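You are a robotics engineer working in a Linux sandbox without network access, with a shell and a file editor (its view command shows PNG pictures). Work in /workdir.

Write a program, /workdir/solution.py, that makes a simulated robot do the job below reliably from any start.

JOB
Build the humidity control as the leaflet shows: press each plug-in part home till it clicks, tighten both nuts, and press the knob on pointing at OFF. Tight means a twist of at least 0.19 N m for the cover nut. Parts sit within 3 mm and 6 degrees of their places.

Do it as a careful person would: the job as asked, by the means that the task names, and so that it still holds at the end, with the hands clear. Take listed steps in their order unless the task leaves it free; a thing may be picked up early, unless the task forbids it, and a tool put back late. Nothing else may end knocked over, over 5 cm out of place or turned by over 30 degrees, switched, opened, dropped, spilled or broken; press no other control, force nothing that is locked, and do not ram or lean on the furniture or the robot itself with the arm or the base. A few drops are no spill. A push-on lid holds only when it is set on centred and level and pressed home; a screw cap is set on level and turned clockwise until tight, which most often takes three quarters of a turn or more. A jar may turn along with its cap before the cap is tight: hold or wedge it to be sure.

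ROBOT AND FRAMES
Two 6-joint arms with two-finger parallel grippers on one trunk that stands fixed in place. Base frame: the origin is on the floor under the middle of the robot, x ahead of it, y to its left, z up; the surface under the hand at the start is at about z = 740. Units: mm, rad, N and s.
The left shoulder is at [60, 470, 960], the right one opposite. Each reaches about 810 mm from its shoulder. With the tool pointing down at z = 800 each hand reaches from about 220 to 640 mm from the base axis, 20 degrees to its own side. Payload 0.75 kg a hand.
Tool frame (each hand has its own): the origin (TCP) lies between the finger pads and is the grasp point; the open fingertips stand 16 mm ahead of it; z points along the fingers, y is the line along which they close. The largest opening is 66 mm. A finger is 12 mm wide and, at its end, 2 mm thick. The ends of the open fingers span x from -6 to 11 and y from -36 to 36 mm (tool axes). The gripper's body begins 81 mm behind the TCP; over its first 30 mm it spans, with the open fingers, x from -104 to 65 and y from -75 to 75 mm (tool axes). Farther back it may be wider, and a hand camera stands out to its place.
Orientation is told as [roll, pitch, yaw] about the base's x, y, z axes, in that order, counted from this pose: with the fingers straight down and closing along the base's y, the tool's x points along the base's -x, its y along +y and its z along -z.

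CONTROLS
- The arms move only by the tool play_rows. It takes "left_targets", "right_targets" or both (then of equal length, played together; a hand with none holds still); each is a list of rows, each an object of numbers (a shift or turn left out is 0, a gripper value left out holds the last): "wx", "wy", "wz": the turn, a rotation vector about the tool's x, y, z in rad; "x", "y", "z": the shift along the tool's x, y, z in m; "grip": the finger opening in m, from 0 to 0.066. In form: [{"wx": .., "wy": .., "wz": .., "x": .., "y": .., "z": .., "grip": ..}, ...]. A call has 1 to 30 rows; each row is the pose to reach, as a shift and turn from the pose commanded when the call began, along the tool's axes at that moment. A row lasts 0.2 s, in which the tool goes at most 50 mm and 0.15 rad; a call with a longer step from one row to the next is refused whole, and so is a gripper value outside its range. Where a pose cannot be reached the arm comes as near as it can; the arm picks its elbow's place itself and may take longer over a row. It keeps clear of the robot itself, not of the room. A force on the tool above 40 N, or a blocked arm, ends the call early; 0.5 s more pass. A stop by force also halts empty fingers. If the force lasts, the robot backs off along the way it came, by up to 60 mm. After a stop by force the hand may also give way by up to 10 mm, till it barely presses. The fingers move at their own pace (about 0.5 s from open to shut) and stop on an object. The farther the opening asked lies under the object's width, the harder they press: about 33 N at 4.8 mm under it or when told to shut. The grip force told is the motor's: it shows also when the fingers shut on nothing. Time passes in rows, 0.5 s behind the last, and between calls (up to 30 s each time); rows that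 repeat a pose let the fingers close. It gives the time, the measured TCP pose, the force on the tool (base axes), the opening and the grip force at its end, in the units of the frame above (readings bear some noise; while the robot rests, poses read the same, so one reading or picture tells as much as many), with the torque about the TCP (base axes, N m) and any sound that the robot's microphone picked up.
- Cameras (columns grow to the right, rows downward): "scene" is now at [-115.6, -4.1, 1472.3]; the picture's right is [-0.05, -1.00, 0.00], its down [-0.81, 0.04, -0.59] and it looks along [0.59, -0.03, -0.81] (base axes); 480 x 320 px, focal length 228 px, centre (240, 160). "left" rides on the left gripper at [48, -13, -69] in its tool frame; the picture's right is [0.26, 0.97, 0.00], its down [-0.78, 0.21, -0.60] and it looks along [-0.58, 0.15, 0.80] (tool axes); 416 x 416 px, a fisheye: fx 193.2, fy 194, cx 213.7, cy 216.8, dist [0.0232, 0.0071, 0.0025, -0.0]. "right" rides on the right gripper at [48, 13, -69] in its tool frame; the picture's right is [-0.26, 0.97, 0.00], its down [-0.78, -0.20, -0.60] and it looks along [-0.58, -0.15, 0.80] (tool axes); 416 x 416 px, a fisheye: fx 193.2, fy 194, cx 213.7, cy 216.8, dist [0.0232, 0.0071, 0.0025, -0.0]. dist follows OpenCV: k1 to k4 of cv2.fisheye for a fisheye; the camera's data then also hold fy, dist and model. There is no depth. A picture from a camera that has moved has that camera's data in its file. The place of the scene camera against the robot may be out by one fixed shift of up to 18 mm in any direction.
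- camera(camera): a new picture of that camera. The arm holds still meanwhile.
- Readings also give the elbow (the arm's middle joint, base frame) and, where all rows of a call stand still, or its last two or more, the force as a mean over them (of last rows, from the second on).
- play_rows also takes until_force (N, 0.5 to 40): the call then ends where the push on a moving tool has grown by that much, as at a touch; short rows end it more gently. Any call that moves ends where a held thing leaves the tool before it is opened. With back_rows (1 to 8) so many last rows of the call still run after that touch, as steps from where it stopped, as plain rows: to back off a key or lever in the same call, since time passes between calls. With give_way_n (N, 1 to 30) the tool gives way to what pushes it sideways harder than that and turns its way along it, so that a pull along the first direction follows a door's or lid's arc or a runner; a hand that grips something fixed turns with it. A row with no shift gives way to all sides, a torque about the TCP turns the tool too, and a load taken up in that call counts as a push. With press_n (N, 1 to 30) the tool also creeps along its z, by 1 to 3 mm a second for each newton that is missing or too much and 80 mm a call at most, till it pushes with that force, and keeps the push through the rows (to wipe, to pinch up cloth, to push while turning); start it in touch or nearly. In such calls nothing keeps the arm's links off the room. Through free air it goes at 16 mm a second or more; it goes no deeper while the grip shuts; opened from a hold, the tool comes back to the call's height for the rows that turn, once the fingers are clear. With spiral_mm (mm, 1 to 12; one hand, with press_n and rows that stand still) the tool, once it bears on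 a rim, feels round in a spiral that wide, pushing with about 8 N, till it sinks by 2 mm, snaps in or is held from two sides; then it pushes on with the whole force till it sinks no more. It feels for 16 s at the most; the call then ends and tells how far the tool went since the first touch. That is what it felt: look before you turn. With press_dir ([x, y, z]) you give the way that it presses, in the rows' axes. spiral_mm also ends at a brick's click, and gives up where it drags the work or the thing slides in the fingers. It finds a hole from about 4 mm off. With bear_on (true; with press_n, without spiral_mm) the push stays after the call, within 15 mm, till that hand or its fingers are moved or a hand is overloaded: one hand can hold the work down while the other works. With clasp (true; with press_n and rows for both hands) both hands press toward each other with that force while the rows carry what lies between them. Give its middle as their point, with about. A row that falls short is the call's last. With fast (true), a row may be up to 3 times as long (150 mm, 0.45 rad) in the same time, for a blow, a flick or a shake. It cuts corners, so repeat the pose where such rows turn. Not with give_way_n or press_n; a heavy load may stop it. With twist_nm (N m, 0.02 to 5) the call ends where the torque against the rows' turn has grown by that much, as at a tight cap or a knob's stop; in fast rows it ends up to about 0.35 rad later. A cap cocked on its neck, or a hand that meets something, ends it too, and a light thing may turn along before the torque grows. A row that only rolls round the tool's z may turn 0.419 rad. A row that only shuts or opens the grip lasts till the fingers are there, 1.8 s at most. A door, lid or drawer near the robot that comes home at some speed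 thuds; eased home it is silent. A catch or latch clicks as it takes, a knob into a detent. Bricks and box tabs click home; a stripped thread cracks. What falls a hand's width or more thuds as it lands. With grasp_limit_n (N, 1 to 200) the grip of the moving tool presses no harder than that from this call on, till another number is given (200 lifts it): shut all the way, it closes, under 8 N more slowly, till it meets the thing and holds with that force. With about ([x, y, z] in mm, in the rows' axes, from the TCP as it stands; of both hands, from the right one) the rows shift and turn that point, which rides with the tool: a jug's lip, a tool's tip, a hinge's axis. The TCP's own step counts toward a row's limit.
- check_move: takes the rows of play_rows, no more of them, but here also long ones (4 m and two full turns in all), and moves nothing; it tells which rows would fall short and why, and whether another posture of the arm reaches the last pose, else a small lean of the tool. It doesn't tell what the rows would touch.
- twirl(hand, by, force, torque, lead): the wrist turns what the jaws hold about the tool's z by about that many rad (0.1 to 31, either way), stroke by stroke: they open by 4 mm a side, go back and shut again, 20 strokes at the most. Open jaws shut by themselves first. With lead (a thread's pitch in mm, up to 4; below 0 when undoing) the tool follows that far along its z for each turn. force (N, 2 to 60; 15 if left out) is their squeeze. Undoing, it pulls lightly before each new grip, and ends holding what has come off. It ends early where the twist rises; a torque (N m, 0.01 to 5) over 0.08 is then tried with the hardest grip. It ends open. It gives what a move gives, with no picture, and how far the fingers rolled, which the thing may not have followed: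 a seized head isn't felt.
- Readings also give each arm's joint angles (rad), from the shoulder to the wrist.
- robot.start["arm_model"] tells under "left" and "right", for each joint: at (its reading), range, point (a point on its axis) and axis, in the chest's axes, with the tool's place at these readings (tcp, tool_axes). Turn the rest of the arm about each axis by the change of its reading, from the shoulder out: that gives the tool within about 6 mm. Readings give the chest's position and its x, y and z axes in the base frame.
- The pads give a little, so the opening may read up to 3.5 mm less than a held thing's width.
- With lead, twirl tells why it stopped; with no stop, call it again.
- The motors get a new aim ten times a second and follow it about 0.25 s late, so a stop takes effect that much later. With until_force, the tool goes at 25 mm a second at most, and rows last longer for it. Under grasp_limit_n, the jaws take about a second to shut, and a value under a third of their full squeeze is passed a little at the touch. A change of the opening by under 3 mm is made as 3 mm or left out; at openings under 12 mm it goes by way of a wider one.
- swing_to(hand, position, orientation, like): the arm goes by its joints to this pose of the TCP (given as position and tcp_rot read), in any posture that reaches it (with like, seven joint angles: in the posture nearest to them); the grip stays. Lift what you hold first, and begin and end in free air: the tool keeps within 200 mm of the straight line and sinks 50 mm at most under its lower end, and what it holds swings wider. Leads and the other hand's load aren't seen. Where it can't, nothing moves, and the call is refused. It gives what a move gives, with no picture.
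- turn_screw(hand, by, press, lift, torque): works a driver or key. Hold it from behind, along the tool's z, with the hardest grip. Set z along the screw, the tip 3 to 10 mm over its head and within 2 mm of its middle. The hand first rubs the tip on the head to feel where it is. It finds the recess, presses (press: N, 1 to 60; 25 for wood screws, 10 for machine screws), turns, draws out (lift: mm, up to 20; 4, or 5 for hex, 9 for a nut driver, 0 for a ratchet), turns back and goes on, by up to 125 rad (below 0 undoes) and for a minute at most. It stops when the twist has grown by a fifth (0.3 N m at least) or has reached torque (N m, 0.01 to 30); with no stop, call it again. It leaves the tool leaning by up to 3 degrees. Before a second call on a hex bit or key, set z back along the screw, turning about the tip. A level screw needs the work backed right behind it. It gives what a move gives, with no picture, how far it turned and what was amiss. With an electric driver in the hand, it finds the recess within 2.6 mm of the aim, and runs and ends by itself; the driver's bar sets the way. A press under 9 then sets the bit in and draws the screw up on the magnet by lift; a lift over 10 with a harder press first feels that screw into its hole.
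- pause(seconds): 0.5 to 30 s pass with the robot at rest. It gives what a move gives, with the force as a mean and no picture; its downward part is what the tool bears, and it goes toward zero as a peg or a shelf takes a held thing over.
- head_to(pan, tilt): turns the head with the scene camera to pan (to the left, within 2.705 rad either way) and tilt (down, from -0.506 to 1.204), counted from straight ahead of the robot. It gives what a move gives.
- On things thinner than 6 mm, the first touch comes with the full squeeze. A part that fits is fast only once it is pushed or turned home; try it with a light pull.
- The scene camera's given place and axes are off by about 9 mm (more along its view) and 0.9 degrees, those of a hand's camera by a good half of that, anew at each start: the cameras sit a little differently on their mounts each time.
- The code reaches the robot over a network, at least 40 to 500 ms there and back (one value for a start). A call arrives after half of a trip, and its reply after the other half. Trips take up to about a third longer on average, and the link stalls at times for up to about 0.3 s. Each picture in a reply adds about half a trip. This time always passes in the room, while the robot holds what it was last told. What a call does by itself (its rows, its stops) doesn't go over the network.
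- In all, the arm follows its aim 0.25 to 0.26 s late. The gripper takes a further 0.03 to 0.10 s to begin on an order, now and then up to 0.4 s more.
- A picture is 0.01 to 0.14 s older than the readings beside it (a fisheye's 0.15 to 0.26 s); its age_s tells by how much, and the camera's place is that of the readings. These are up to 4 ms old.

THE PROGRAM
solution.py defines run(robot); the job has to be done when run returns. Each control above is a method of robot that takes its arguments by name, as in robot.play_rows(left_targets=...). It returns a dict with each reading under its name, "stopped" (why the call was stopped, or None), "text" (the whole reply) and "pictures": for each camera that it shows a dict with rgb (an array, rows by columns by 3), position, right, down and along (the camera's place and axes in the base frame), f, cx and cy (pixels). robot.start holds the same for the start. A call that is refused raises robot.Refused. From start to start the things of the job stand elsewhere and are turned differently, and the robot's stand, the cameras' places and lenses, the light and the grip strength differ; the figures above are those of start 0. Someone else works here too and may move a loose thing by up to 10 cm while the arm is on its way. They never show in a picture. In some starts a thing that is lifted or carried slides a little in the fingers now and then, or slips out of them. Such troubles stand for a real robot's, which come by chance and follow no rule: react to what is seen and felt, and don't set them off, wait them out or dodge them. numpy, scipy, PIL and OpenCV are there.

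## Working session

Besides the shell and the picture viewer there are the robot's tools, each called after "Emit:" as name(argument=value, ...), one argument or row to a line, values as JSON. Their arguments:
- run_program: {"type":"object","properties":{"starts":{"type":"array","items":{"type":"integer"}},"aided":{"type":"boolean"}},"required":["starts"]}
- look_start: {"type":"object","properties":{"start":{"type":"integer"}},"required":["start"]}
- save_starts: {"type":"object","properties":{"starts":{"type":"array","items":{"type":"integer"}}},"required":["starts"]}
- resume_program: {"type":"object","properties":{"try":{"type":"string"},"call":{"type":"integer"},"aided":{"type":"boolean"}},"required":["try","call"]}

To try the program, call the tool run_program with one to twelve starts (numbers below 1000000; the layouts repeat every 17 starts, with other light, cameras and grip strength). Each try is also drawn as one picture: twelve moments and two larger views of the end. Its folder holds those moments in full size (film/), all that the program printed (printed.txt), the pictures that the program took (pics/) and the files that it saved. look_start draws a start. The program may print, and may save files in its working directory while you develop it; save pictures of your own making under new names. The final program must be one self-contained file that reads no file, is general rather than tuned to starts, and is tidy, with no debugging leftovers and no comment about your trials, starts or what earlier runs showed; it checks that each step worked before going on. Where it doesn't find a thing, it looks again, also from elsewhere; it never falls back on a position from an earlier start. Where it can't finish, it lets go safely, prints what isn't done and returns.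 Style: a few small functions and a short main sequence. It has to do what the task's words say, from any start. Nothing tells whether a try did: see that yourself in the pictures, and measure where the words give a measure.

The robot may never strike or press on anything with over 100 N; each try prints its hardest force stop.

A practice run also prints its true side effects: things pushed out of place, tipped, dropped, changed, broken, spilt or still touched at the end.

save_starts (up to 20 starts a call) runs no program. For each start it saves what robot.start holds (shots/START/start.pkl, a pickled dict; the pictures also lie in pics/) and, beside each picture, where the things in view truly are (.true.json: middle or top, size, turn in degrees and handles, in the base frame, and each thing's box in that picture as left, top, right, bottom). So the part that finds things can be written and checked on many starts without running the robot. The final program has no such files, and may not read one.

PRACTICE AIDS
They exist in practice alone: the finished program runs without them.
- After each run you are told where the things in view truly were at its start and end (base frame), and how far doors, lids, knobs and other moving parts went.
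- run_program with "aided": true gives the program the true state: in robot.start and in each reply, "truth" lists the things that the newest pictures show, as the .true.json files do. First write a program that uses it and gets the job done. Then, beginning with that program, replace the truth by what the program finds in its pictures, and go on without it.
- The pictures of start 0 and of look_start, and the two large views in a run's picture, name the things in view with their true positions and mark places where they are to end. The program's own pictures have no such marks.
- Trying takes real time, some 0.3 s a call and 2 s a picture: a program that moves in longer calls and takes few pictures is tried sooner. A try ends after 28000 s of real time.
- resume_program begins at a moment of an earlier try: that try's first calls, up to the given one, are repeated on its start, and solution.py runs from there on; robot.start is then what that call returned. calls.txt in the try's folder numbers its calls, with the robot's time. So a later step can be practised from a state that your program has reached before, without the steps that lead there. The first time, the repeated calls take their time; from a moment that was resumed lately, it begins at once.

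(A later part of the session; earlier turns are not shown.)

View /workdir/v/a.png

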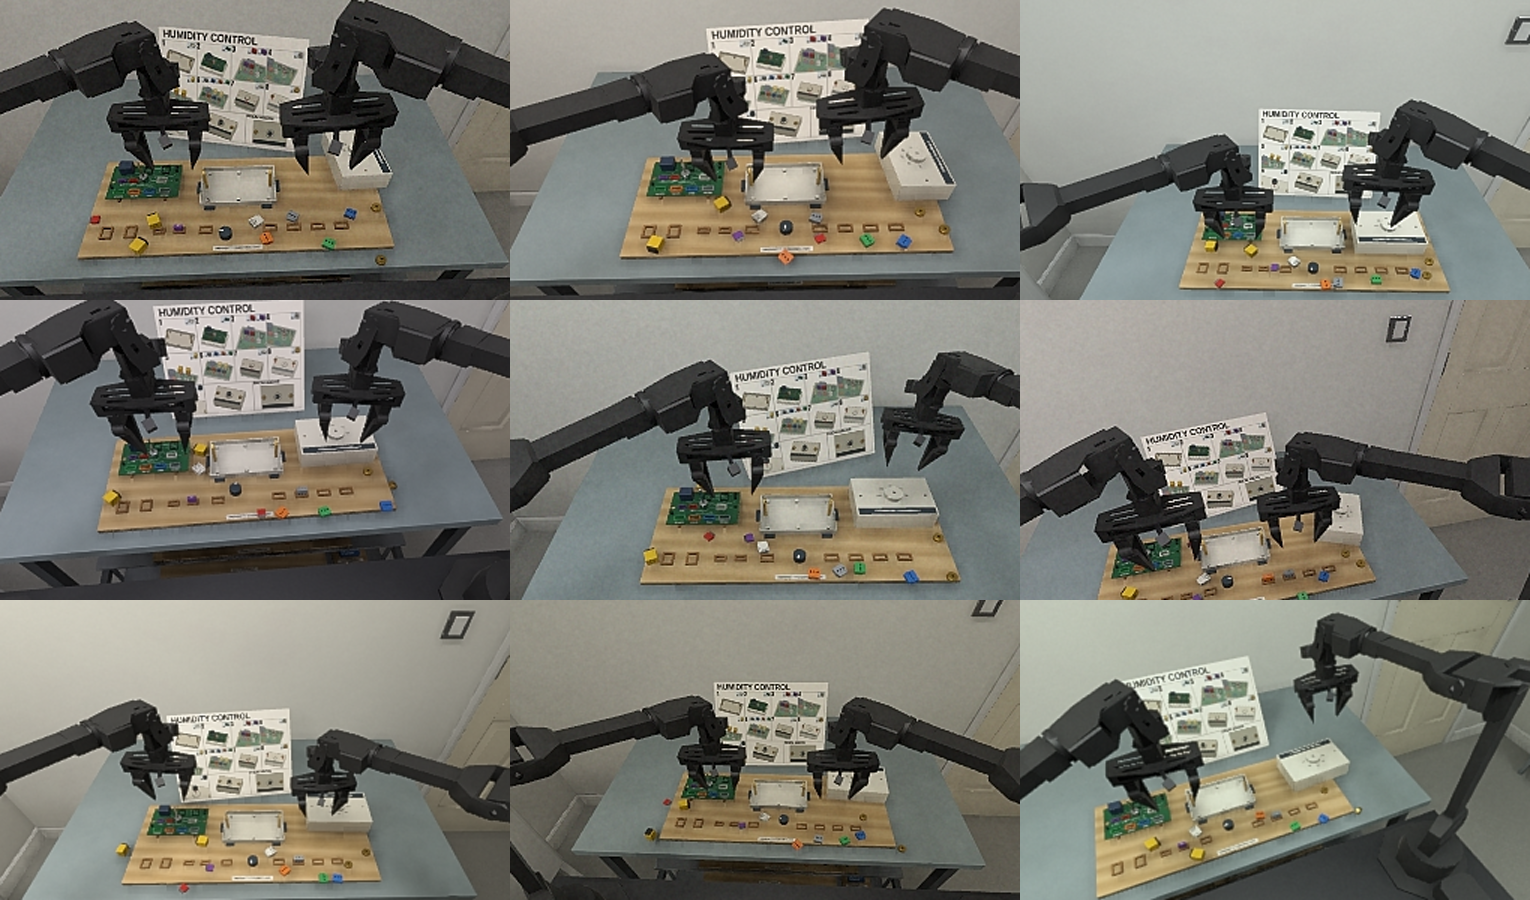

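View /workdir/v/b.png

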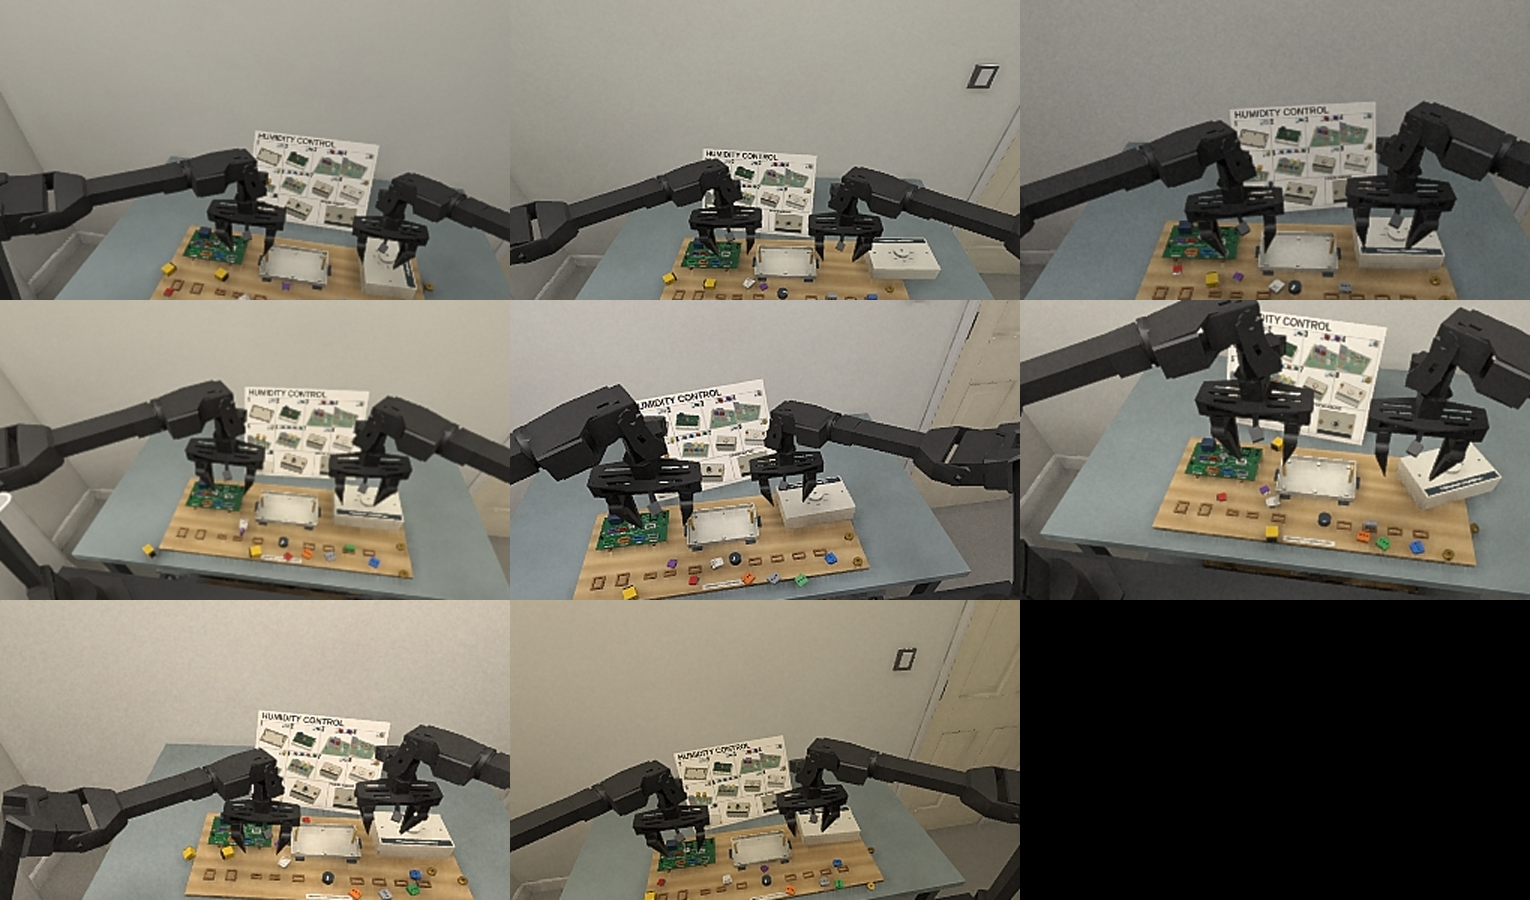

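View /workdir/v/c.png

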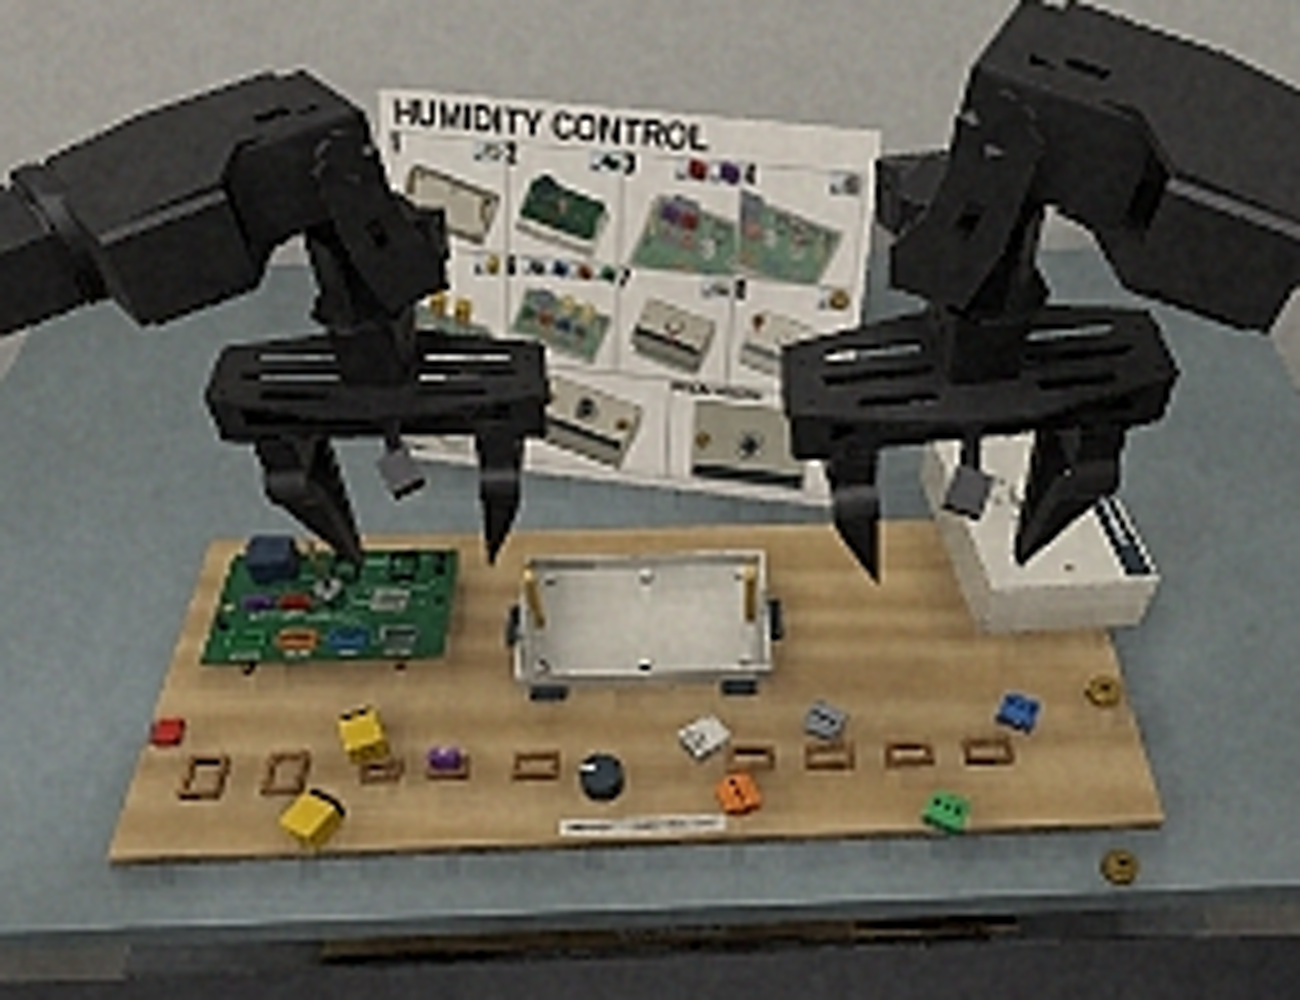

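```bash
cd /workdir; tail -n +120 truth_all.txt | sed 's/\.0//g' | cut -c1-110
```

```text
--- 7
   circuit board [590, 295, 796] [190, 120, 72] -90 0 [760, 832]
   control cover [620, -240, 783] [208, 138, 63] 86 0 [752, 815]
   plug-in relay [371, 448, 757] [22, 28, 35] 80 180 [740, 775]
   plug-in relay [496, 368, 763] [22, 28, 35] -71 90 [752, 774]
   purple fuse [416, 157, 756] [22, 9, 24] 99 90 [752, 761]
   red fuse [522, 440, 744] [22, 9, 24] 157 90 [740, 749]
   humidity sensor [455, 85, 759] [26, 14, 32] 158 90 [752, 766]
   green terminal plug [372, -176, 758] [28, 13, 26] -66 90 [752, 765]
   orange terminal plug [352, -26, 754] [28, 13, 26] 54 63 [737, 771]
   blue terminal plug [393, -231, 758] [28, 13, 26] 107 90 [752, 765]
   grey terminal plug [374, -94, 758] [28, 13, 26] -102 90 [752, 765]
   cover nut [470, -250, 758] [25, 25, 13] 91 0 [752, 765]
   cover nut [355, -358, 747] [25, 25, 13] -90 0 [740, 753]
   control knob [446, 20, 762] [32, 32, 20] -85 0 [752, 772]
   control kit board [520, 40, 750] [760, 320, 20] -90 0 [740, 760]
   control case [565, 40, 787] [200, 130, 71] -90 0 [752, 823]
--- 8
   circuit board [540, 195, 796] [190, 120, 72] -90 0 [760, 832]
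   control cover [526, -391, 783] [208, 138, 63] 94 0 [752, 815]
   plug-in relay [413, 163, 763] [22, 28, 35] -70 90 [752, 774]
   plug-in relay [331, 53, 763] [22, 28, 35] 56 90 [752, 774]
   purple fuse [375, 85, 764] [22, 9, 24] -90 0 [752, 776]
   red fuse [642, 200, 750] [22, 9, 24] 24 90 [740, 760]
   humidity sensor [411, 41, 759] [26, 14, 32] 115 90 [752, 766]
   green terminal plug [321, -239, 758] [28, 13, 26] -80 90 [752, 765]
   orange terminal plug [399, -156, 758] [28, 13, 26] -101 90 [752, 765]
   blue terminal plug [313, -330, 758] [28, 13, 26] 33 90 [752, 765]
   grey terminal plug [375, -200, 765] [28, 13, 26] -90 0 [752, 778]
   cover nut [415, -385, 758] [25, 25, 13] -90 0 [752, 765]
   cover nut [304, -451, 752] [25, 25, 13] 116 90 [735, 768]
   control knob [398, -55, 762] [32, 32, 20] -54 0 [752, 772]
   control kit board [470, -60, 750] [760, 320, 20] -90 0 [740, 760]
   control case [515, -60, 787] [200, 130, 71] -90 0 [752, 823]
--- 9
   circuit board [540, 295, 796] [190, 120, 72] -90 0 [760, 832]
   control cover [555, -228, 783] [208, 138, 63] 2 0 [752, 815]
   plug-in relay [420, 406, 763] [22, 28, 35] 19 90 [752, 774]
   plug-in relay [428, 246, 763] [22, 28, 35] -111 90 [752, 774]
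   purple fuse [426, 54, 756] [22, 9, 24] 89 90 [752, 761]
   red fuse [344, 377, 756] [22, 9, 24] 84 90 [752, 761]
   humidity sensor [356, 161, 759] [26, 14, 32] 45 90 [752, 766]
   green terminal plug [316, -157, 758] [28, 13, 26] 73 90 [752, 765]
   orange terminal plug [343, -45, 758] [28, 13, 26] -15 90 [752, 765]
   blue terminal plug [321, -258, 758] [28, 13, 26] -12 90 [752, 765]
   grey terminal plug [400, -109, 758] [28, 13, 26] 177 90 [752, 765]
   cover nut [311, -314, 758] [25, 25, 13] -155 0 [752, 765]
   control knob [365, 17, 762] [32, 32, 20] 101 0 [752, 772]
   control kit board [470, 40, 750] [760, 320, 20] -90 0 [740, 760]
   control case [515, 40, 787] [200, 130, 71] -90 0 [752, 823]
--- 10
   circuit board [540, 245, 796] [190, 120, 72] -90 0 [760, 832]
   control cover [529, -389, 783] [208, 138, 63] 91 0 [752, 815]
   plug-in relay [430, 358, 763] [22, 28, 35] 36 90 [752, 774]
   plug-in relay [413, 227, 763] [22, 28, 35] 86 90 [752, 774]
   purple fuse [416, 58, 756] [22, 9, 24] -54 90 [752, 761]
   red fuse [295, 255, 744] [22, 9, 24] -45 90 [740, 749]
   humidity sensor [422, 105, 759] [26, 14, 32] 57 90 [752, 766]
   green terminal plug [325, -207, 758] [28, 13, 26] 57 90 [752, 765]
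   orange terminal plug [335, -64, 758] [28, 13, 26] -67 90 [752, 765]
   blue terminal plug [375, -270, 765] [28, 13, 26] -90 0 [752, 778]
   grey terminal plug [375, -150, 765] [28, 13, 26] -90 0 [752, 778]
   cover nut [415, -335, 758] [25, 25, 13] -90 0 [752, 765]
   cover nut [300, -399, 747] [25, 25, 13] -43 0 [740, 753]
   control knob [387, -3, 762] [32, 32, 20] 75 0 [752, 772]
   control kit board [470, -10, 750] [760, 320, 20] -90 0 [740, 760]
   control case [515, -10, 787] [200, 130, 71] -90 0 [752, 823]
--- 11
   circuit board [590, 245, 796] [190, 120, 72] -90 0 [760, 832]
   control cover [590, -265, 783] [208, 138, 63] -90 0 [752, 815]
   plug-in relay [461, 198, 763] [22, 28, 35] 10 90 [752, 774]
   plug-in relay [376, 146, 763] [22, 28, 35] -90 90 [752, 774]
   purple fuse [475, 138, 756] [22, 9, 24] 67 90 [752, 761]
   red fuse [494, 292, 756] [22, 9, 24] 96 90 [752, 761]
   humidity sensor [448, 40, 759] [26, 14, 32] -128 90 [752, 766]
   green terminal plug [361, -229, 758] [28, 13, 26] 138 90 [752, 765]
   orange terminal plug [375, -100, 758] [28, 13, 26] 46 90 [752, 765]
   blue terminal plug [338, -311, 753] [28, 13, 26] -81 180 [740, 766]
   grey terminal plug [451, -124, 758] [28, 13, 26] -95 90 [752, 765]
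   cover nut [478, -346, 758] [25, 25, 13] 116 0 [752, 765]
   cover nut [420, -353, 758] [25, 25, 13] 165 0 [752, 765]
   control knob [446, -3, 762] [32, 32, 20] -24 0 [752, 772]
   control kit board [520, -10, 750] [760, 320, 20] -90 0 [740, 760]
   control case [565, -10, 787] [200, 130, 71] -90 0 [752, 823]
--- 12
   circuit board [540, 295, 796] [190, 120, 72] -90 0 [760, 832]
   control cover [540, -215, 783] [208, 138, 63] -90 0 [752, 815]
   plug-in relay [293, 440, 754] [22, 28, 35] 143 90 [740, 768]
   plug-in relay [327, 120, 763] [22, 28, 35] 107 90 [752, 774]
   purple fuse [394, 173, 764] [22, 9, 24] -8 2 [752, 777]
   red fuse [330, 22, 756] [22, 9, 24] -44 90 [752, 761]
   humidity sensor [428, 175, 759] [26, 14, 32] 92 90 [752, 766]
   green terminal plug [375, -160, 765] [28, 13, 26] -90 0 [752, 778]
   orange terminal plug [344, -35, 758] [28, 13, 26] -118 90 [752, 765]
   blue terminal plug [339, -231, 758] [28, 13, 26] 64 90 [752, 765]
   grey terminal plug [343, -104, 758] [28, 13, 26] 119 90 [752, 765]
   cover nut [406, -316, 758] [25, 25, 13] -97 0 [752, 765]
   cover nut [312, -310, 758] [25, 25, 13] -96 0 [752, 765]
   control knob [375, 40, 762] [32, 32, 20] -20 0 [752, 772]
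   control kit board [470, 40, 750] [760, 320, 20] -90 0 [740, 760]
   control case [515, 40, 787] [200, 130, 71] -90 0 [752, 823]
--- 13
   circuit board [540, 295, 796] [190, 120, 72] -90 0 [760, 832]
   control cover [547, -241, 783] [208, 138, 63] 93 0 [752, 815]
   plug-in relay [296, 361, 756] [22, 28, 35] -180 58 [738, 775]
   plug-in relay [325, 274, 763] [22, 28, 35] 114 90 [752, 774]
   purple fuse [405, 180, 756] [22, 9, 24] -110 90 [752, 761]
   red fuse [340, 121, 756] [22, 9, 24] 169 90 [752, 761]
   humidity sensor [382, 61, 759] [26, 14, 32] -163 90 [752, 766]
   green terminal plug [300, -150, 754] [28, 13, 26] -65 114 [740, 768]
   orange terminal plug [324, -16, 758] [28, 13, 26] -48 90 [752, 765]
   blue terminal plug [348, -242, 758] [28, 13, 26] 19 90 [752, 765]
   grey terminal plug [312, -82, 758] [28, 13, 26] 128 90 [752, 765]
   cover nut [413, -313, 758] [25, 25, 13] 94 0 [752, 765]
   cover nut [327, -310, 758] [25, 25, 13] 58 0 [752, 765]
   control knob [388, 12, 762] [32, 32, 20] -21 0 [752, 772]
   control kit board [470, 40, 750] [760, 320, 20] -90 0 [740, 760]
   control case [515, 40, 787] [200, 130, 71] -90 0 [752, 823]
--- 14
   circuit board [540, 295, 796] [190, 120, 72] -90 0 [760, 832]
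   control cover [556, -290, 783] [208, 138, 63] -64 0 [752, 815]
   plug-in relay [620, 161, 763] [22, 28, 35] -31 90 [752, 774]
   plug-in relay [320, 127, 763] [22, 28, 35] -175 90 [752, 774]
   purple fuse [455, 168, 756] [22, 9, 24] 129 90 [752, 761]
   red fuse [418, 274, 756] [22, 9, 24] 17 90 [752, 761]
   humidity sensor [417, 141, 759] [26, 14, 32] 22 90 [752, 766]
   green terminal plug [334, -132, 758] [28, 13, 26] -124 90 [752, 765]
   orange terminal plug [346, -85, 758] [28, 13, 26] -99 90 [752, 765]
   blue terminal plug [333, -207, 758] [28, 13, 26] 24 90 [752, 765]
   grey terminal plug [375, -100, 765] [28, 13, 26] -90 0 [752, 778]
   cover nut [414, -350, 749] [25, 25, 13] -178 34 [737, 762]
   cover nut [324, -277, 758] [25, 25, 13] 169 0 [752, 765]
   control knob [381, 9, 762] [32, 32, 20] 1 0 [752, 772]
   control kit board [470, 40, 750] [760, 320, 20] -90 0 [740, 760]
   control case [515, 40, 787] [200, 130, 71] -90 0 [752, 823]
--- 15
   circuit board [590, 145, 796] [190, 120, 72] -90 0 [760, 832]
   control cover [590, -365, 783] [208, 138, 63] -90 0 [752, 815]
   plug-in relay [496, 176, 763] [22, 28, 35] 116 90 [752, 774]
   plug-in relay [496, 287, 757] [22, 28, 35] 112 90 [740, 775]
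   purple fuse [548, 25, 756] [22, 9, 24] -134 90 [752, 761]
   red fuse [657, -58, 756] [22, 9, 24] 9 90 [752, 761]
   humidity sensor [473, 10, 759] [26, 14, 32] 58 90 [752, 766]
   green terminal plug [401, -334, 758] [28, 13, 26] 111 90 [752, 765]
   orange terminal plug [381, -179, 758] [28, 13, 26] -132 90 [752, 765]
   blue terminal plug [451, -352, 758] [28, 13, 26] -4 90 [752, 765]
   grey terminal plug [381, -256, 758] [28, 13, 26] 19 90 [752, 765]
   cover nut [465, -402, 758] [25, 25, 13] 127 0 [752, 765]
   cover nut [438, -477, 758] [25, 25, 13] 162 0 [752, 765]
   control knob [425, -110, 762] [32, 32, 20] -20 0 [752, 772]
   control kit board [520, -110, 750] [760, 320, 20] -90 0 [740, 760]
   control case [565, -110, 787] [200, 130, 71] -90 0 [752, 823]
--- 16
   circuit board [540, 195, 796] [190, 120, 72] -90 0 [760, 832]
   control cover [566, -323, 783] [208, 138, 63] 86 0 [752, 815]
   plug-in relay [332, 187, 763] [22, 28, 35] 33 90 [752, 774]
   plug-in relay [381, 296, 763] [22, 28, 35] 3 90 [752, 774]
   purple fuse [428, -60, 756] [22, 9, 24] -59 90 [752, 761]
   red fuse [437, 272, 756] [22, 9, 24] 157 90 [752, 761]
   humidity sensor [403, 64, 759] [26, 14, 32] -81 90 [752, 766]
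   green terminal plug [318, -285, 758] [28, 13, 26] -13 90 [752, 765]
   orange terminal plug [326, -128, 758] [28, 13, 26] 66 90 [752, 765]
   blue terminal plug [400, -309, 758] [28, 13, 26] -97 90 [752, 765]
   grey terminal plug [335, -241, 758] [28, 13, 26] -91 90 [752, 765]
   cover nut [438, -453, 747] [25, 25, 13] 100 0 [740, 753]
   cover nut [297, -385, 749] [25, 25, 13] 0 20 [738, 759]
   control knob [375, -60, 762] [32, 32, 20] -20 0 [752, 772]
   control kit board [470, -60, 750] [760, 320, 20] -90 0 [740, 760]
   control case [515, -60, 787] [200, 130, 71] -90 0 [752, 823]
```

Emit:
look_start(
  start=3,
)

```text
time: 0.0
left_position: [328.4, 130.4, 1054.6]
left_tcp_rot: [0.012, 0.009, -0.004]
left_contact_force: [-1.0, -0.9, 0.1]
left_wrist_torque: [0.01, 0.01, 0.01]
left_opening: 65.9
left_gripper_force: 0.0
left_joint angles: [0.902, 0.269, 0.0, 1.234, 0.0, 1.656, 0.899]
left_elbow: [145.0, 363.0, 1233.9]
right_position: [362.7, -206.8, 1019.0]
right_tcp_rot: [-0.009, 0.009, 0.005]
right_contact_force: [-0.1, 0.2, 0.2]
right_wrist_torque: [0.02, 0.05, -0.02]
right_opening: 65.9
right_gripper_force: 0.0
right_joint angles: [0.716, 0.154, 0.0, 1.511, 0.0, 1.489, 0.71]
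right_elbow: [139.0, -401.1, 1247.1]
chest position: [0.0, 0.1, 960.0]
chest axes: [[1.0, 0.0004, 0.0], [-0.0004, 1.0, 0.0], [0.0, 0.0, 1.0]]
head pan, tilt: [-0.084, 1.007]
pictures: runs/002_start3/pics/000_scene.png, runs/002_start3/pics/000_right.png, runs/002_start3/pics/000_left.png
```

```bash
cd /workdir; ls -R runs | head; mkdir -p dev; cat > dev/u.py <<'EOF'
import json, pickle, numpy as np, cv2
from scipy.spatial.transform import Rotation as Rot
def load_pic(path):
    p=json.load(open(path.replace('.png','.json')))
    for k in ['position','right','down','along','dist']:
        if k in p: p[k]=np.array(p[k],float)
    p['rgb']=cv2.imread(path)[:,:,::-1].copy()
    return p
def ray(p,uv):
    uv=np.atleast_2d(np.array(uv,float))
    x=(uv[:,0]-p['cx'])/p['f']; y=(uv[:,1]-p['cy'])/p.get('fy',p['f'])
    if p.get('model')=='fisheye':
        rd=np.hypot(x,y); th=rd.copy(); k=p['dist']
        for _ in range(8):
            t2=th*th; th=rd/(1+t2*(k[0]+t2*(k[1]+t2*(k[2]+t2*k[3]))))
        s=np.sin(th)/np.maximum(rd,1e-9); d=np.stack([x*s,y*s,np.cos(th)],1)
    else: d=np.stack([x,y,np.ones_like(x)],1)
    return d@np.array([p['right'],p['down'],p['along']])
def hit(p,uv,z):
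    d=ray(p,uv); return p['position']+d*((z-p['position'][2])/d[:,2])[:,None]
def proj(p,X):
    X=np.asarray(X,float); c=(X-p['position'])@np.array([p['right'],p['down'],p['along']]).T
    if p.get('model')=='fisheye':
        r=np.hypot(c[...,0],c[...,1]); th=np.arctan2(r,c[...,2]); k=p['dist']; t2=th*th
        s=th*(1+t2*(k[0]+t2*(k[1]+t2*(k[2]+t2*k[3]))))/np.maximum(r,1e-9)
    else: s=1/c[...,2]
    return np.stack([p['cx']+p['f']*c[...,0]*s,p['cy']+p.get('fy',p['f'])*c[...,1]*s],-1)
def save(name,rgb,s=1):
    if s!=1: rgb=cv2.resize(rgb,None,fx=s,fy=s,interpolation=cv2.INTER_CUBIC)
    cv2.imwrite('/workdir/v/'+name+'.png',np.ascontiguousarray(rgb[:,:,::-1]) if rgb.ndim==3 else rgb)
def grid(ims,n):
    h=max(i.shape[0] for i in ims); w=max(i.shape[1] for i in ims)
    ims=[cv2.copyMakeBorder(i,0,h-i.shape[0],0,w-i.shape[1],cv2.BORDER_CONSTANT) for i in ims]
    while len(ims)%n: ims.append(np.zeros_like(ims[0]))
    return np.vstack([np.hstack(ims[i:i+n]) for i in range(0,len(ims),n)])
EOF
cd dev; python3 -c "
from u import *
p=load_pic('../shots/0/pics/000_scene.png')
print(hit(p,[(170,103),(258,111)],740))
print(hit(p,[(166,28),(266,36)],950),hit(p,[(166,28),(266,36)],1000))
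save('a',np.hstack([load_pic('../shots/0/pics/000_left.png')['rgb'],load_pic('../shots/0/pics/000_right.png')['rgb']]),2)
"
```

```text
runs:
002_start3

runs/002_start3:
pics

runs/002_start3/pics:
000_left.json
000_left.png
000_right.json
[[ 778.39137861  297.1832765   740.        ]
 [ 701.71239713 -126.49158766  740.        ]]
[[1087.98871919  306.78361608  950.        ]
 [ 984.6814219  -177.04973862  950.        ]] [[ 972.76866183  277.02259597 1000.        ]
 [ 879.35101582 -160.49318696 1000.        ]]
```

View /workdir/v/a.png

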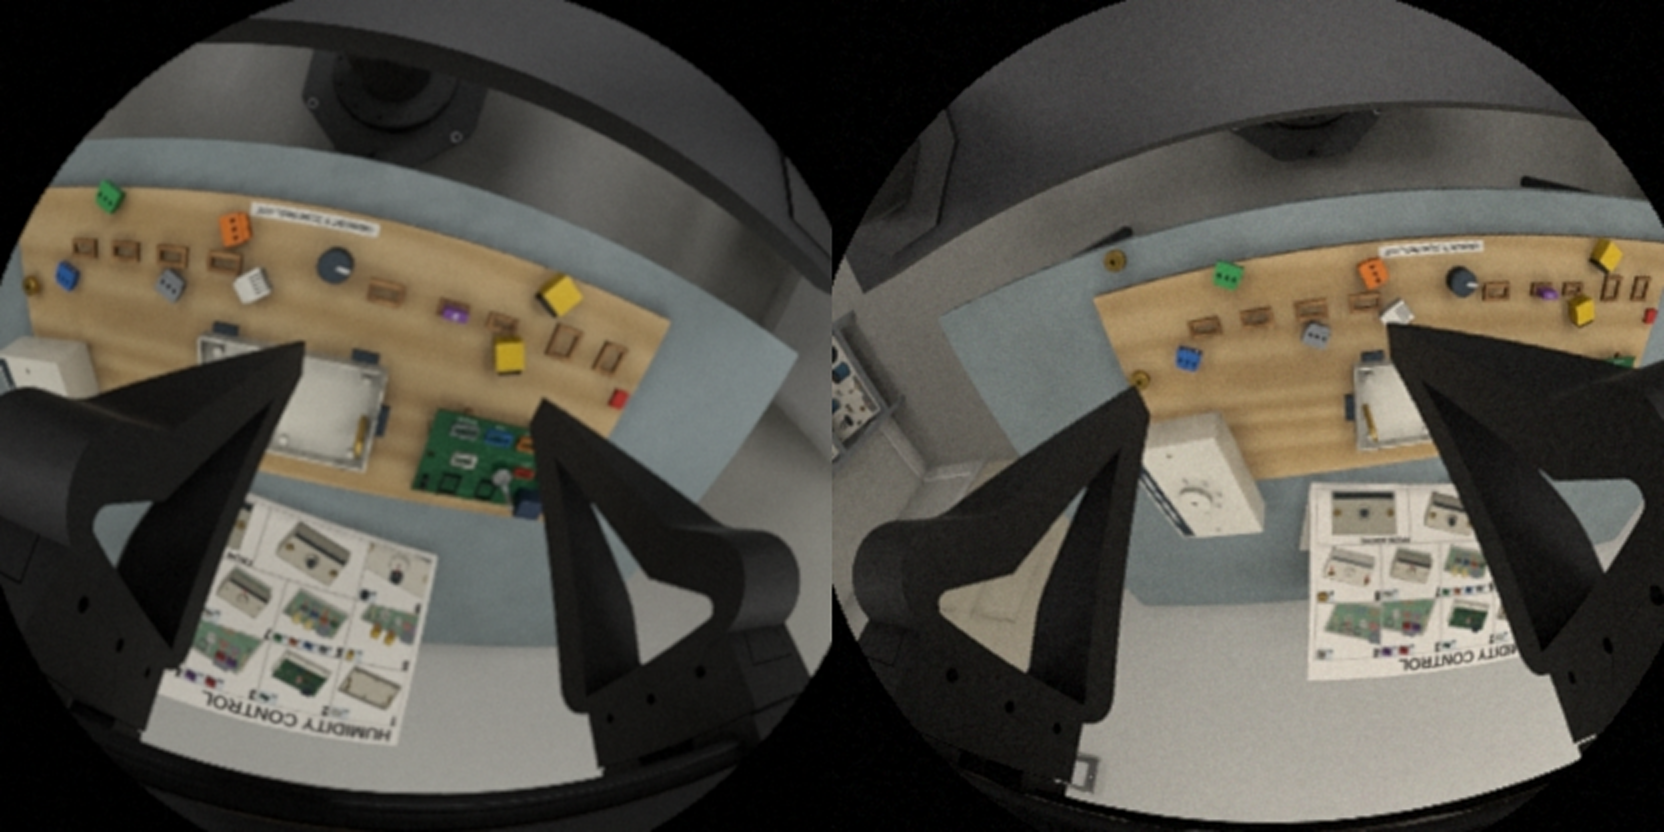

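```bash
cd /workdir; cat > dev/k.py <<'EOF'
import numpy as np
from scipy.spatial.transform import Rotation as Rot
R0=np.diag([-1.,1,-1])
def rv(v): return Rot.from_rotvec(np.array(v,float)).as_matrix()
def logr(R): return Rot.from_matrix(R).as_rotvec()
def from_rpy(a): return Rot.from_euler('xyz',a).as_matrix()@R0
def to_rpy(R): return Rot.from_matrix(R@R0).as_euler('xyz')
def tool_R(az,tilt,roll):
    "tool leaning by tilt toward azimuth az, rolled about its z"
    return rv([0,0,az])@rv([0,-tilt,0])@R0@rv([0,0,roll])
class H:
    def __init__(s,robot,side):
        s.r=robot; s.side=side; s.last=robot.start
        s.p,s.R=s.meas()
    def meas(s): return np.array(s.last[s.side+'_position']),from_rpy(s.last[s.side+'_tcp_rot'])
    def go(s,p,R=None,grip=None,step=35,hold=0,**kw):
        R=s.R if R is None else R; p=np.array(p,float)
        while True:
            d=s.R.T@(p-s.p); w=logr(s.R.T@R)
            n=int(max(1,np.ceil(np.linalg.norm(d)/step),np.ceil(np.linalg.norm(w)/.12)))
            m=min(n,30-hold); rows=[]
            for i in list(range(1,m+1))+[m]*hold:
                f=i/n; row=dict(zip(['x','y','z','wx','wy','wz'],map(float,[*(d*f/1000),*(w*f)])))
                if grip is not None: row['grip']=grip/1000
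                rows.append(row)
            s.last=s.r.play_rows(**{s.side+'_targets':rows},**kw)
            s.p,s.R=s.p+s.R@d*m/n,s.R@rv(w*m/n)
            if m==n or s.last['stopped']: break
        mp,mR=s.meas()
        print(s.side,'t',s.last['time'],'cmd',s.p.round(1),'err',(mp-s.p).round(1),np.degrees(logr(mR@s.R.T)).round(1),'F',s.last[s.side+'_contact_force'],'q',s.last[s.side+'_joint angles'],s.last['stopped'])
        return s.last
EOF
cat dev/k.py > solution.py; cat >> solution.py <<'EOF'
import os,time
def run(robot):
    print(os.getcwd(), os.listdir('.'), os.path.exists('/workdir/dev'), os.cpu_count())
    print([a for a in dir(robot) if not a.startswith('_')])
    L=H(robot,'left'); Rt=H(robot,'right')
    t=time.time()
    r=Rt.go([250,-400,1000]); print(r.keys(), r['pictures'].keys()); print(r['text']); print(time.time()-t)
    t=time.time(); r=robot.camera(camera='scene'); print(r['text'],time.time()-t)
    az=-0.55
    L.go([450,250,1020],tool_R(az,0.5,0))
    L.go([600,170,1000],tool_R(az,1.0,0))
    robot.camera(camera='left')
    L.go([600,170,1000],tool_R(az,1.2,1.5))
    L.go([600,170,1000],tool_R(az,1.3,2.9))
    robot.camera(camera='left')
    for p,a,tl in [([700,120,940],-.4,1.4),([760,200,930],-.3,1.5),([740,80,920],-.5,1.5),([690,0,900],-.62,1.5),([690,10,840],-.6,1.4),([720,100,840],-.5,1.4),([750,200,840],-.3,1.4)]:
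        L.go(p,tool_R(a,tl,2.9)); robot.camera(camera='left')
    r=robot.camera(camera='scene')
    print(robot.check_move(left_targets=[dict(z=0.2)]))
EOF
```

```text
(no output)
```

Emit:
run_program(
  starts=[0],
)

```text
start 0: the program ran to its end; ended at 23 s after 24 calls; force stops 0; side effects: hs pcb is still touched; picture: runs/003_start0/film.png
truly, at the start (base frame, mm): circuit board middle [540.0, 295.0, 796.0], turned -90.0 degrees; control cover middle [599.0, -290.0, 781.0], turned 6.0 degrees; plug-in relay middle [330.0, 274.0, 763.0], turned 74.0 degrees; plug-in relay middle [403.0, 250.0, 763.0], turned 20.0 degrees; purple fuse middle [375.0, 185.0, 764.0], turned -90.0 degrees; red fuse middle [416.0, 403.0, 756.0], turned 2.0 degrees; humidity sensor middle [392.0, -7.0, 759.0], turned -146.0 degrees; green terminal plug middle [320.0, -180.0, 758.0], turned -120.0 degrees; orange terminal plug middle [340.0, -30.0, 758.0], turned 19.0 degrees; blue terminal plug middle [409.0, -249.0, 758.0], turned -117.0 degrees; grey terminal plug middle [404.0, -98.0, 758.0], turned 60.0 degrees; cover nut middle [424.0, -318.0, 758.0], turned 8.0 degrees; cover nut middle [276.0, -300.0, 746.0], turned 165.0 degrees; control knob middle [358.0, 70.0, 762.0], turned -96.0 degrees; control kit board middle [470.0, 40.0, 750.0], turned -90.0 degrees; control case middle [515.0, 40.0, 787.0], turned -90.0 degrees
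truly, at the end (base frame, mm): circuit board middle [536.0, 313.0, 796.0], turned -78.0 degrees; control cover middle [599.0, -290.0, 781.0], turned 6.0 degrees; plug-in relay middle [330.0, 274.0, 763.0], turned 73.0 degrees; plug-in relay middle [403.0, 250.0, 763.0], turned 20.0 degrees; red fuse middle [416.0, 403.0, 756.0], turned 2.0 degrees; humidity sensor middle [392.0, -7.0, 759.0], turned -146.0 degrees; green terminal plug middle [320.0, -180.0, 758.0], turned -120.0 degrees; orange terminal plug middle [340.0, -29.0, 758.0], turned 19.0 degrees; blue terminal plug middle [409.0, -249.0, 758.0], turned -117.0 degrees; grey terminal plug middle [404.0, -98.0, 758.0], turned 60.0 degrees; cover nut middle [424.0, -318.0, 758.0], turned 8.0 degrees; cover nut middle [276.0, -300.0, 746.0], turned 165.0 degrees; control knob middle [358.0, 70.0, 762.0], turned -96.0 degrees; humidity control leaflet middle [797.0, 54.0, 873.0], turned -102.0 degrees; control case middle [515.0, 41.0, 787.0], turned -90.0 degrees; control kit board middle [470.0, 40.0, 750.0], turned -90.0 degrees
14, 0.003]
right_contact_force: [3.2, 2.2, 2.8]
right_wrist_torque: [-0.03, 0.17, 0.0]
right_opening: 65.9
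right_gripper_force: 0.1
right_joint angles: [0.363, -0.494, 0.0, 2.241, 0.005, 1.407, 0.358]
right_elbow: [-24.0, -502.0, 1252.0]
right joints allow a turn about the tool's z of: [2.618, -3.316]
chest position: [0.3, -0.1, 959.9]
chest axes: [[1.0, 0.0, 0.0], [0.0, 1.0, 0.0], [0.0, 0.0, 1.0]]
head pan, tilt: [-0.045, 0.939]
1.2722489833831787
taken 0.439969539642334
left t 4.6 cmd [ 450.  250. 1020.] err [ 1.3  0.  -5.1] [0.2 1.2 0.2] F [6.0, -2.7, 0.6] q [0.499, 0.016, 0.0, 1.78, 0.038, 0.866, -0.065] None
left t 6.3 cmd [ 600.  170. 1000.] err [-3.8 -0.6 -2.2] [ 0.2  1.  -0.2] F [-5.1, 2.1, 1.6] q [0.494, 0.387, 0.0, 1.548, 0.244, 0.23, -0.269] None
left t 9.7 cmd [ 600.  170. 1000.] err [ 0.4 -2.7  0.6] [-0.6  0.5  0.1] F [1.9, -2.8, 0.4] q [0.49, 0.389, 0.0, 1.674, -0.463, -0.133, -1.049] None
left t 12.7 cmd [ 600.  170. 1000.] err [-0.8 -2.9  5.1] [-0.7  0.2 -0.1] F [-0.5, 0.8, 1.4] q [0.492, 0.394, 0.0, 1.724, -0.216, -0.29, -2.697] None
left t 14.3 cmd [700. 120. 940.] err [-25.9  14.4  12.1] [ 0.2  1.8 -3. ] F [-6.4, 5.0, 2.2] q [0.518, 0.733, 0.0, 1.367, 0.194, -0.332, -3.061] None
left t 15.8 cmd [760. 200. 930.] err [-22.6  11.7  11.1] [-0.2  2.6 -2.9] F [-6.4, 2.4, 0.9] q [0.37, 0.857, 0.0, 1.23, 0.045, -0.403, -2.923] None
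left t 17.4 cmd [740.  80. 920.] err [-27.6  12.   13.2] [ 0.1  1.8 -2.9] F [-8.9, 5.6, 1.6] q [0.515, 0.979, 0.0, 1.021, -0.113, -0.332, -2.782] None
left t 18.8 cmd [690.   0. 900.] err [-33.5  10.7  20.9] [ 0.   1.2 -3.1] F [0.1, -0.9, 2.3] q [0.648, 1.002, 0.0, 1.028, -0.079, -0.372, -2.817] None
left t 19.9 cmd [690.  10. 840.] err [-33.6  11.   23.6] [-0.2  0.9 -3.3] F [0.3, -0.9, 1.6] q [0.641, 1.07, 0.0, 1.035, -0.052, -0.353, -2.841] None
left t 21.4 cmd [720. 100. 840.] err [-54.3 -35.6  10.9] [-4.2  3.9 -6.3] F [11.1, -19.0, -4.0] q [0.576, 1.035, 0.0, 1.154, -0.122, -0.431, -2.698] None
left t 22.8 cmd [750. 200. 840.] err [-27.4  -6.6  10.9] [-3.5  2.7 -3.9] F [7.9, -6.7, 1.3] q [0.4, 0.998, 0.0, 1.229, 0.04, -0.463, -2.857] None
{'stopped': None, 'text': 'left hand would fall short: row 1 (row 1: joint 2 at its end (1 is at the shoulder); short by 144.0 mm and 0.0 rad; no clear posture reaches the last pose from here)', 'left hand would fall short': 'row 1 (row 1: joint 2 at its end (1 is at the shoulder); short by 144.0 mm and 0.0 rad; no clear posture reaches the last pose from here)', 'pictures': {}}
```

```bash
cd /workdir; ls -R runs/003_start0 | head -80; head -c 2500 runs/003_start0/printed.txt; head -20 runs/003_start0/calls.txt
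```

```text
runs/003_start0:
calls.txt
film
film.png
pics
printed.txt
solution.py

runs/003_start0/film:
00_0s.png
01_3s.png
02_3s.png
03_10s.png
04_10s.png
05_16s.png
06_16s.png
07_21s.png
08_21s.png
09_23s.png
10_23s.png
11_23s.png

runs/003_start0/pics:
000_left.json
000_left.png
000_right.json
000_right.png
000_scene.json
000_scene.png
002_scene.json
002_scene.png
005_left.json
005_left.png
009_left.json
009_left.png
011_left.json
011_left.png
014_left.json
014_left.png
016_left.json
016_left.png
018_left.json
018_left.png
020_left.json
020_left.png
023_left.json
023_left.png
025_left.json
025_left.png
026_scene.json
026_scene.png
/workdir/runs/003_start0 ['.link', 'solution.py', 'printed.txt', 'pics'] True 2
['Refused', 'start']
right t 2.4 cmd [ 250. -400. 1000.] err [-0.7  3.2 -0.2] [ 0.8  0.3 -0. ] F [3.2, 2.2, 2.8] q [0.363, -0.494, 0.0, 2.241, 0.005, 1.407, 0.358] None
dict_keys(['stopped', 'text', 'time', 'left_position', 'left_tcp_rot', 'left_contact_force', 'left_wrist_torque', 'left_opening', 'left_gripper_force', 'left_joint angles', 'left_elbow', 'right_position', 'right_tcp_rot', 'right_contact_force', 'right_wrist_torque', 'right_opening', 'right_gripper_force', 'right_joint angles', 'right_elbow', "right joints allow a turn about the tool's z of", 'chest position', 'chest axes', 'head pan, tilt', 'pictures']) dict_keys([])
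time: 2.4
left_position: [327.6, 131.0, 1031.8]
left_tcp_rot: [0.012, 0.01, -0.004]
left_contact_force: [0.7, -0.7, -1.0]
left_wrist_torque: [-0.04, -0.12, 0.03]
left_opening: 65.9
left_gripper_force: 0.1
left_joint angles: [0.902, 0.262, 0.0, 1.318, 0.002, 1.578, 0.897]
left_elbow: [143.8, 364.1, 1233.9]
right_position: [249.3, -396.8, 999.8]
right_tcp_rot: [0.002, 0.014, 0.003]
right_contact_force: [3.2, 2.2, 2.8]
right_wrist_torque: [-0.03, 0.17, 0.0]
right_opening: 65.9
right_gripper_force: 0.1
right_joint angles: [0.363, -0.494, 0.0, 2.241, 0.005, 1.407, 0.358]
right_elbow: [-24.0, -502.0, 1252.0]
right joints allow a turn about the tool's z of: [2.618, -3.316]
chest position: [0.3, -0.1, 959.9]
chest axes: [[1.0, 0.0, 0.0], [0.0, 1.0, 0.0], [0.0, 0.0, 1.0]]
head pan, tilt: [-0.045, 0.939]
1.2722489833831787
taken 0.439969539642334
left t 4.6 cmd [ 450.  250. 1020.] err [ 1.3  0.  -5.1] [0.2 1.2 0.2] F [6.0, -2.7, 0.6] q [0.499, 0.016, 0.0, 1.78, 0.038, 0.866, -0.065] None
left t 6.3 cmd [ 600.  170. 1000.] err [-3.8 -0.6 -2.2] [ 0.2  1.  -0.2] F [-5.1, 2.1, 1.6] q [0.494, 0.387, 0.0, 1.548, 0.244, 0.23, -0.269] None
left t 9.7 cmd [ 600.  170. 1000.] err [ 0.4 -2.7  0.6] [-0.6  0.5  0.1] F [1.9, -2.8, 0.4] q [0.49, 0.389, 0.0, 1.674, -0.463, -0.133, -1.049] None
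left t 12.7 cmd [ 600.  170. 1000.] err [-0.8 -2.9  5.1] [-0.7  0.2 -0.1] F [-0.5, 0.8, 1.4] q [0.492, 0.394, 0.0, 1.724, -0.216, -0.29, -2.697] None
left t 14.3 cmd [700. 120. 940.] err [-25.9  14.4  12.1] [ 0.2  1.8 -3. ] F [-6.4, 5.0, 2.2] q [0.518, 0.733, 0.0, 1.367, 0.194, -0.332, -3.061] None
left t 15.8 cmd [760. 200. 930.] err [-22.6  11.7  11.1] [-0.2  2.6 -2.9] F [-6.4, 2.4, 0.9] q [0.37, 0.857, 0.0, 1.23, 0.045, -0.403, -2.923] None
left t 17.4 cmd [740.  80. 920.] err [-27.1 2.4 s play_rows
2 2.5 s camera
3 4.6 s play_rows
4 6.3 s play_rows
5 6.4 s camera
6 9.7 s play_rows
7 12.7 s play_rows
8 12.9 s camera
9 14.3 s play_rows
10 14.5 s camera
11 15.8 s play_rows
12 15.9 s camera
13 17.4 s play_rows
14 17.5 s camera
15 18.8 s play_rows
16 18.9 s camera
17 19.9 s play_rows
18 20.1 s camera
19 21.4 s play_rows
20 21.5 s camera
```

View /workdir/runs/003_start0/film.png

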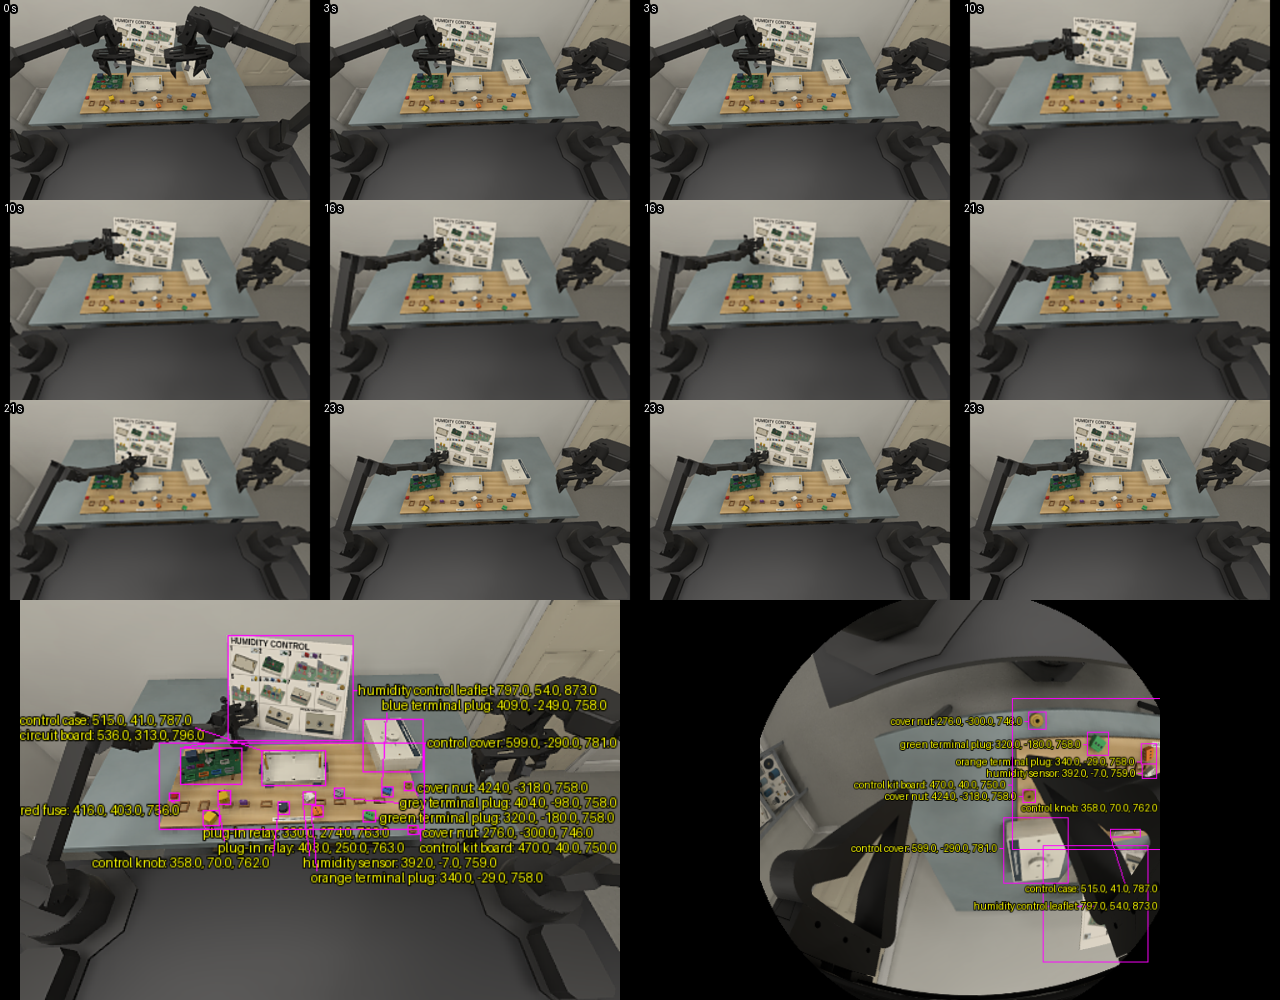

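```bash
cd /workdir/dev; python3 -c "
from u import *
ims=[load_pic(f'../runs/003_start0/pics/{n:03d}_left.png')['rgb'] for n in [11,14,16,18,20,23]]
save('a',grid(ims,3),1.5)
"
```

```text
(no output)
```

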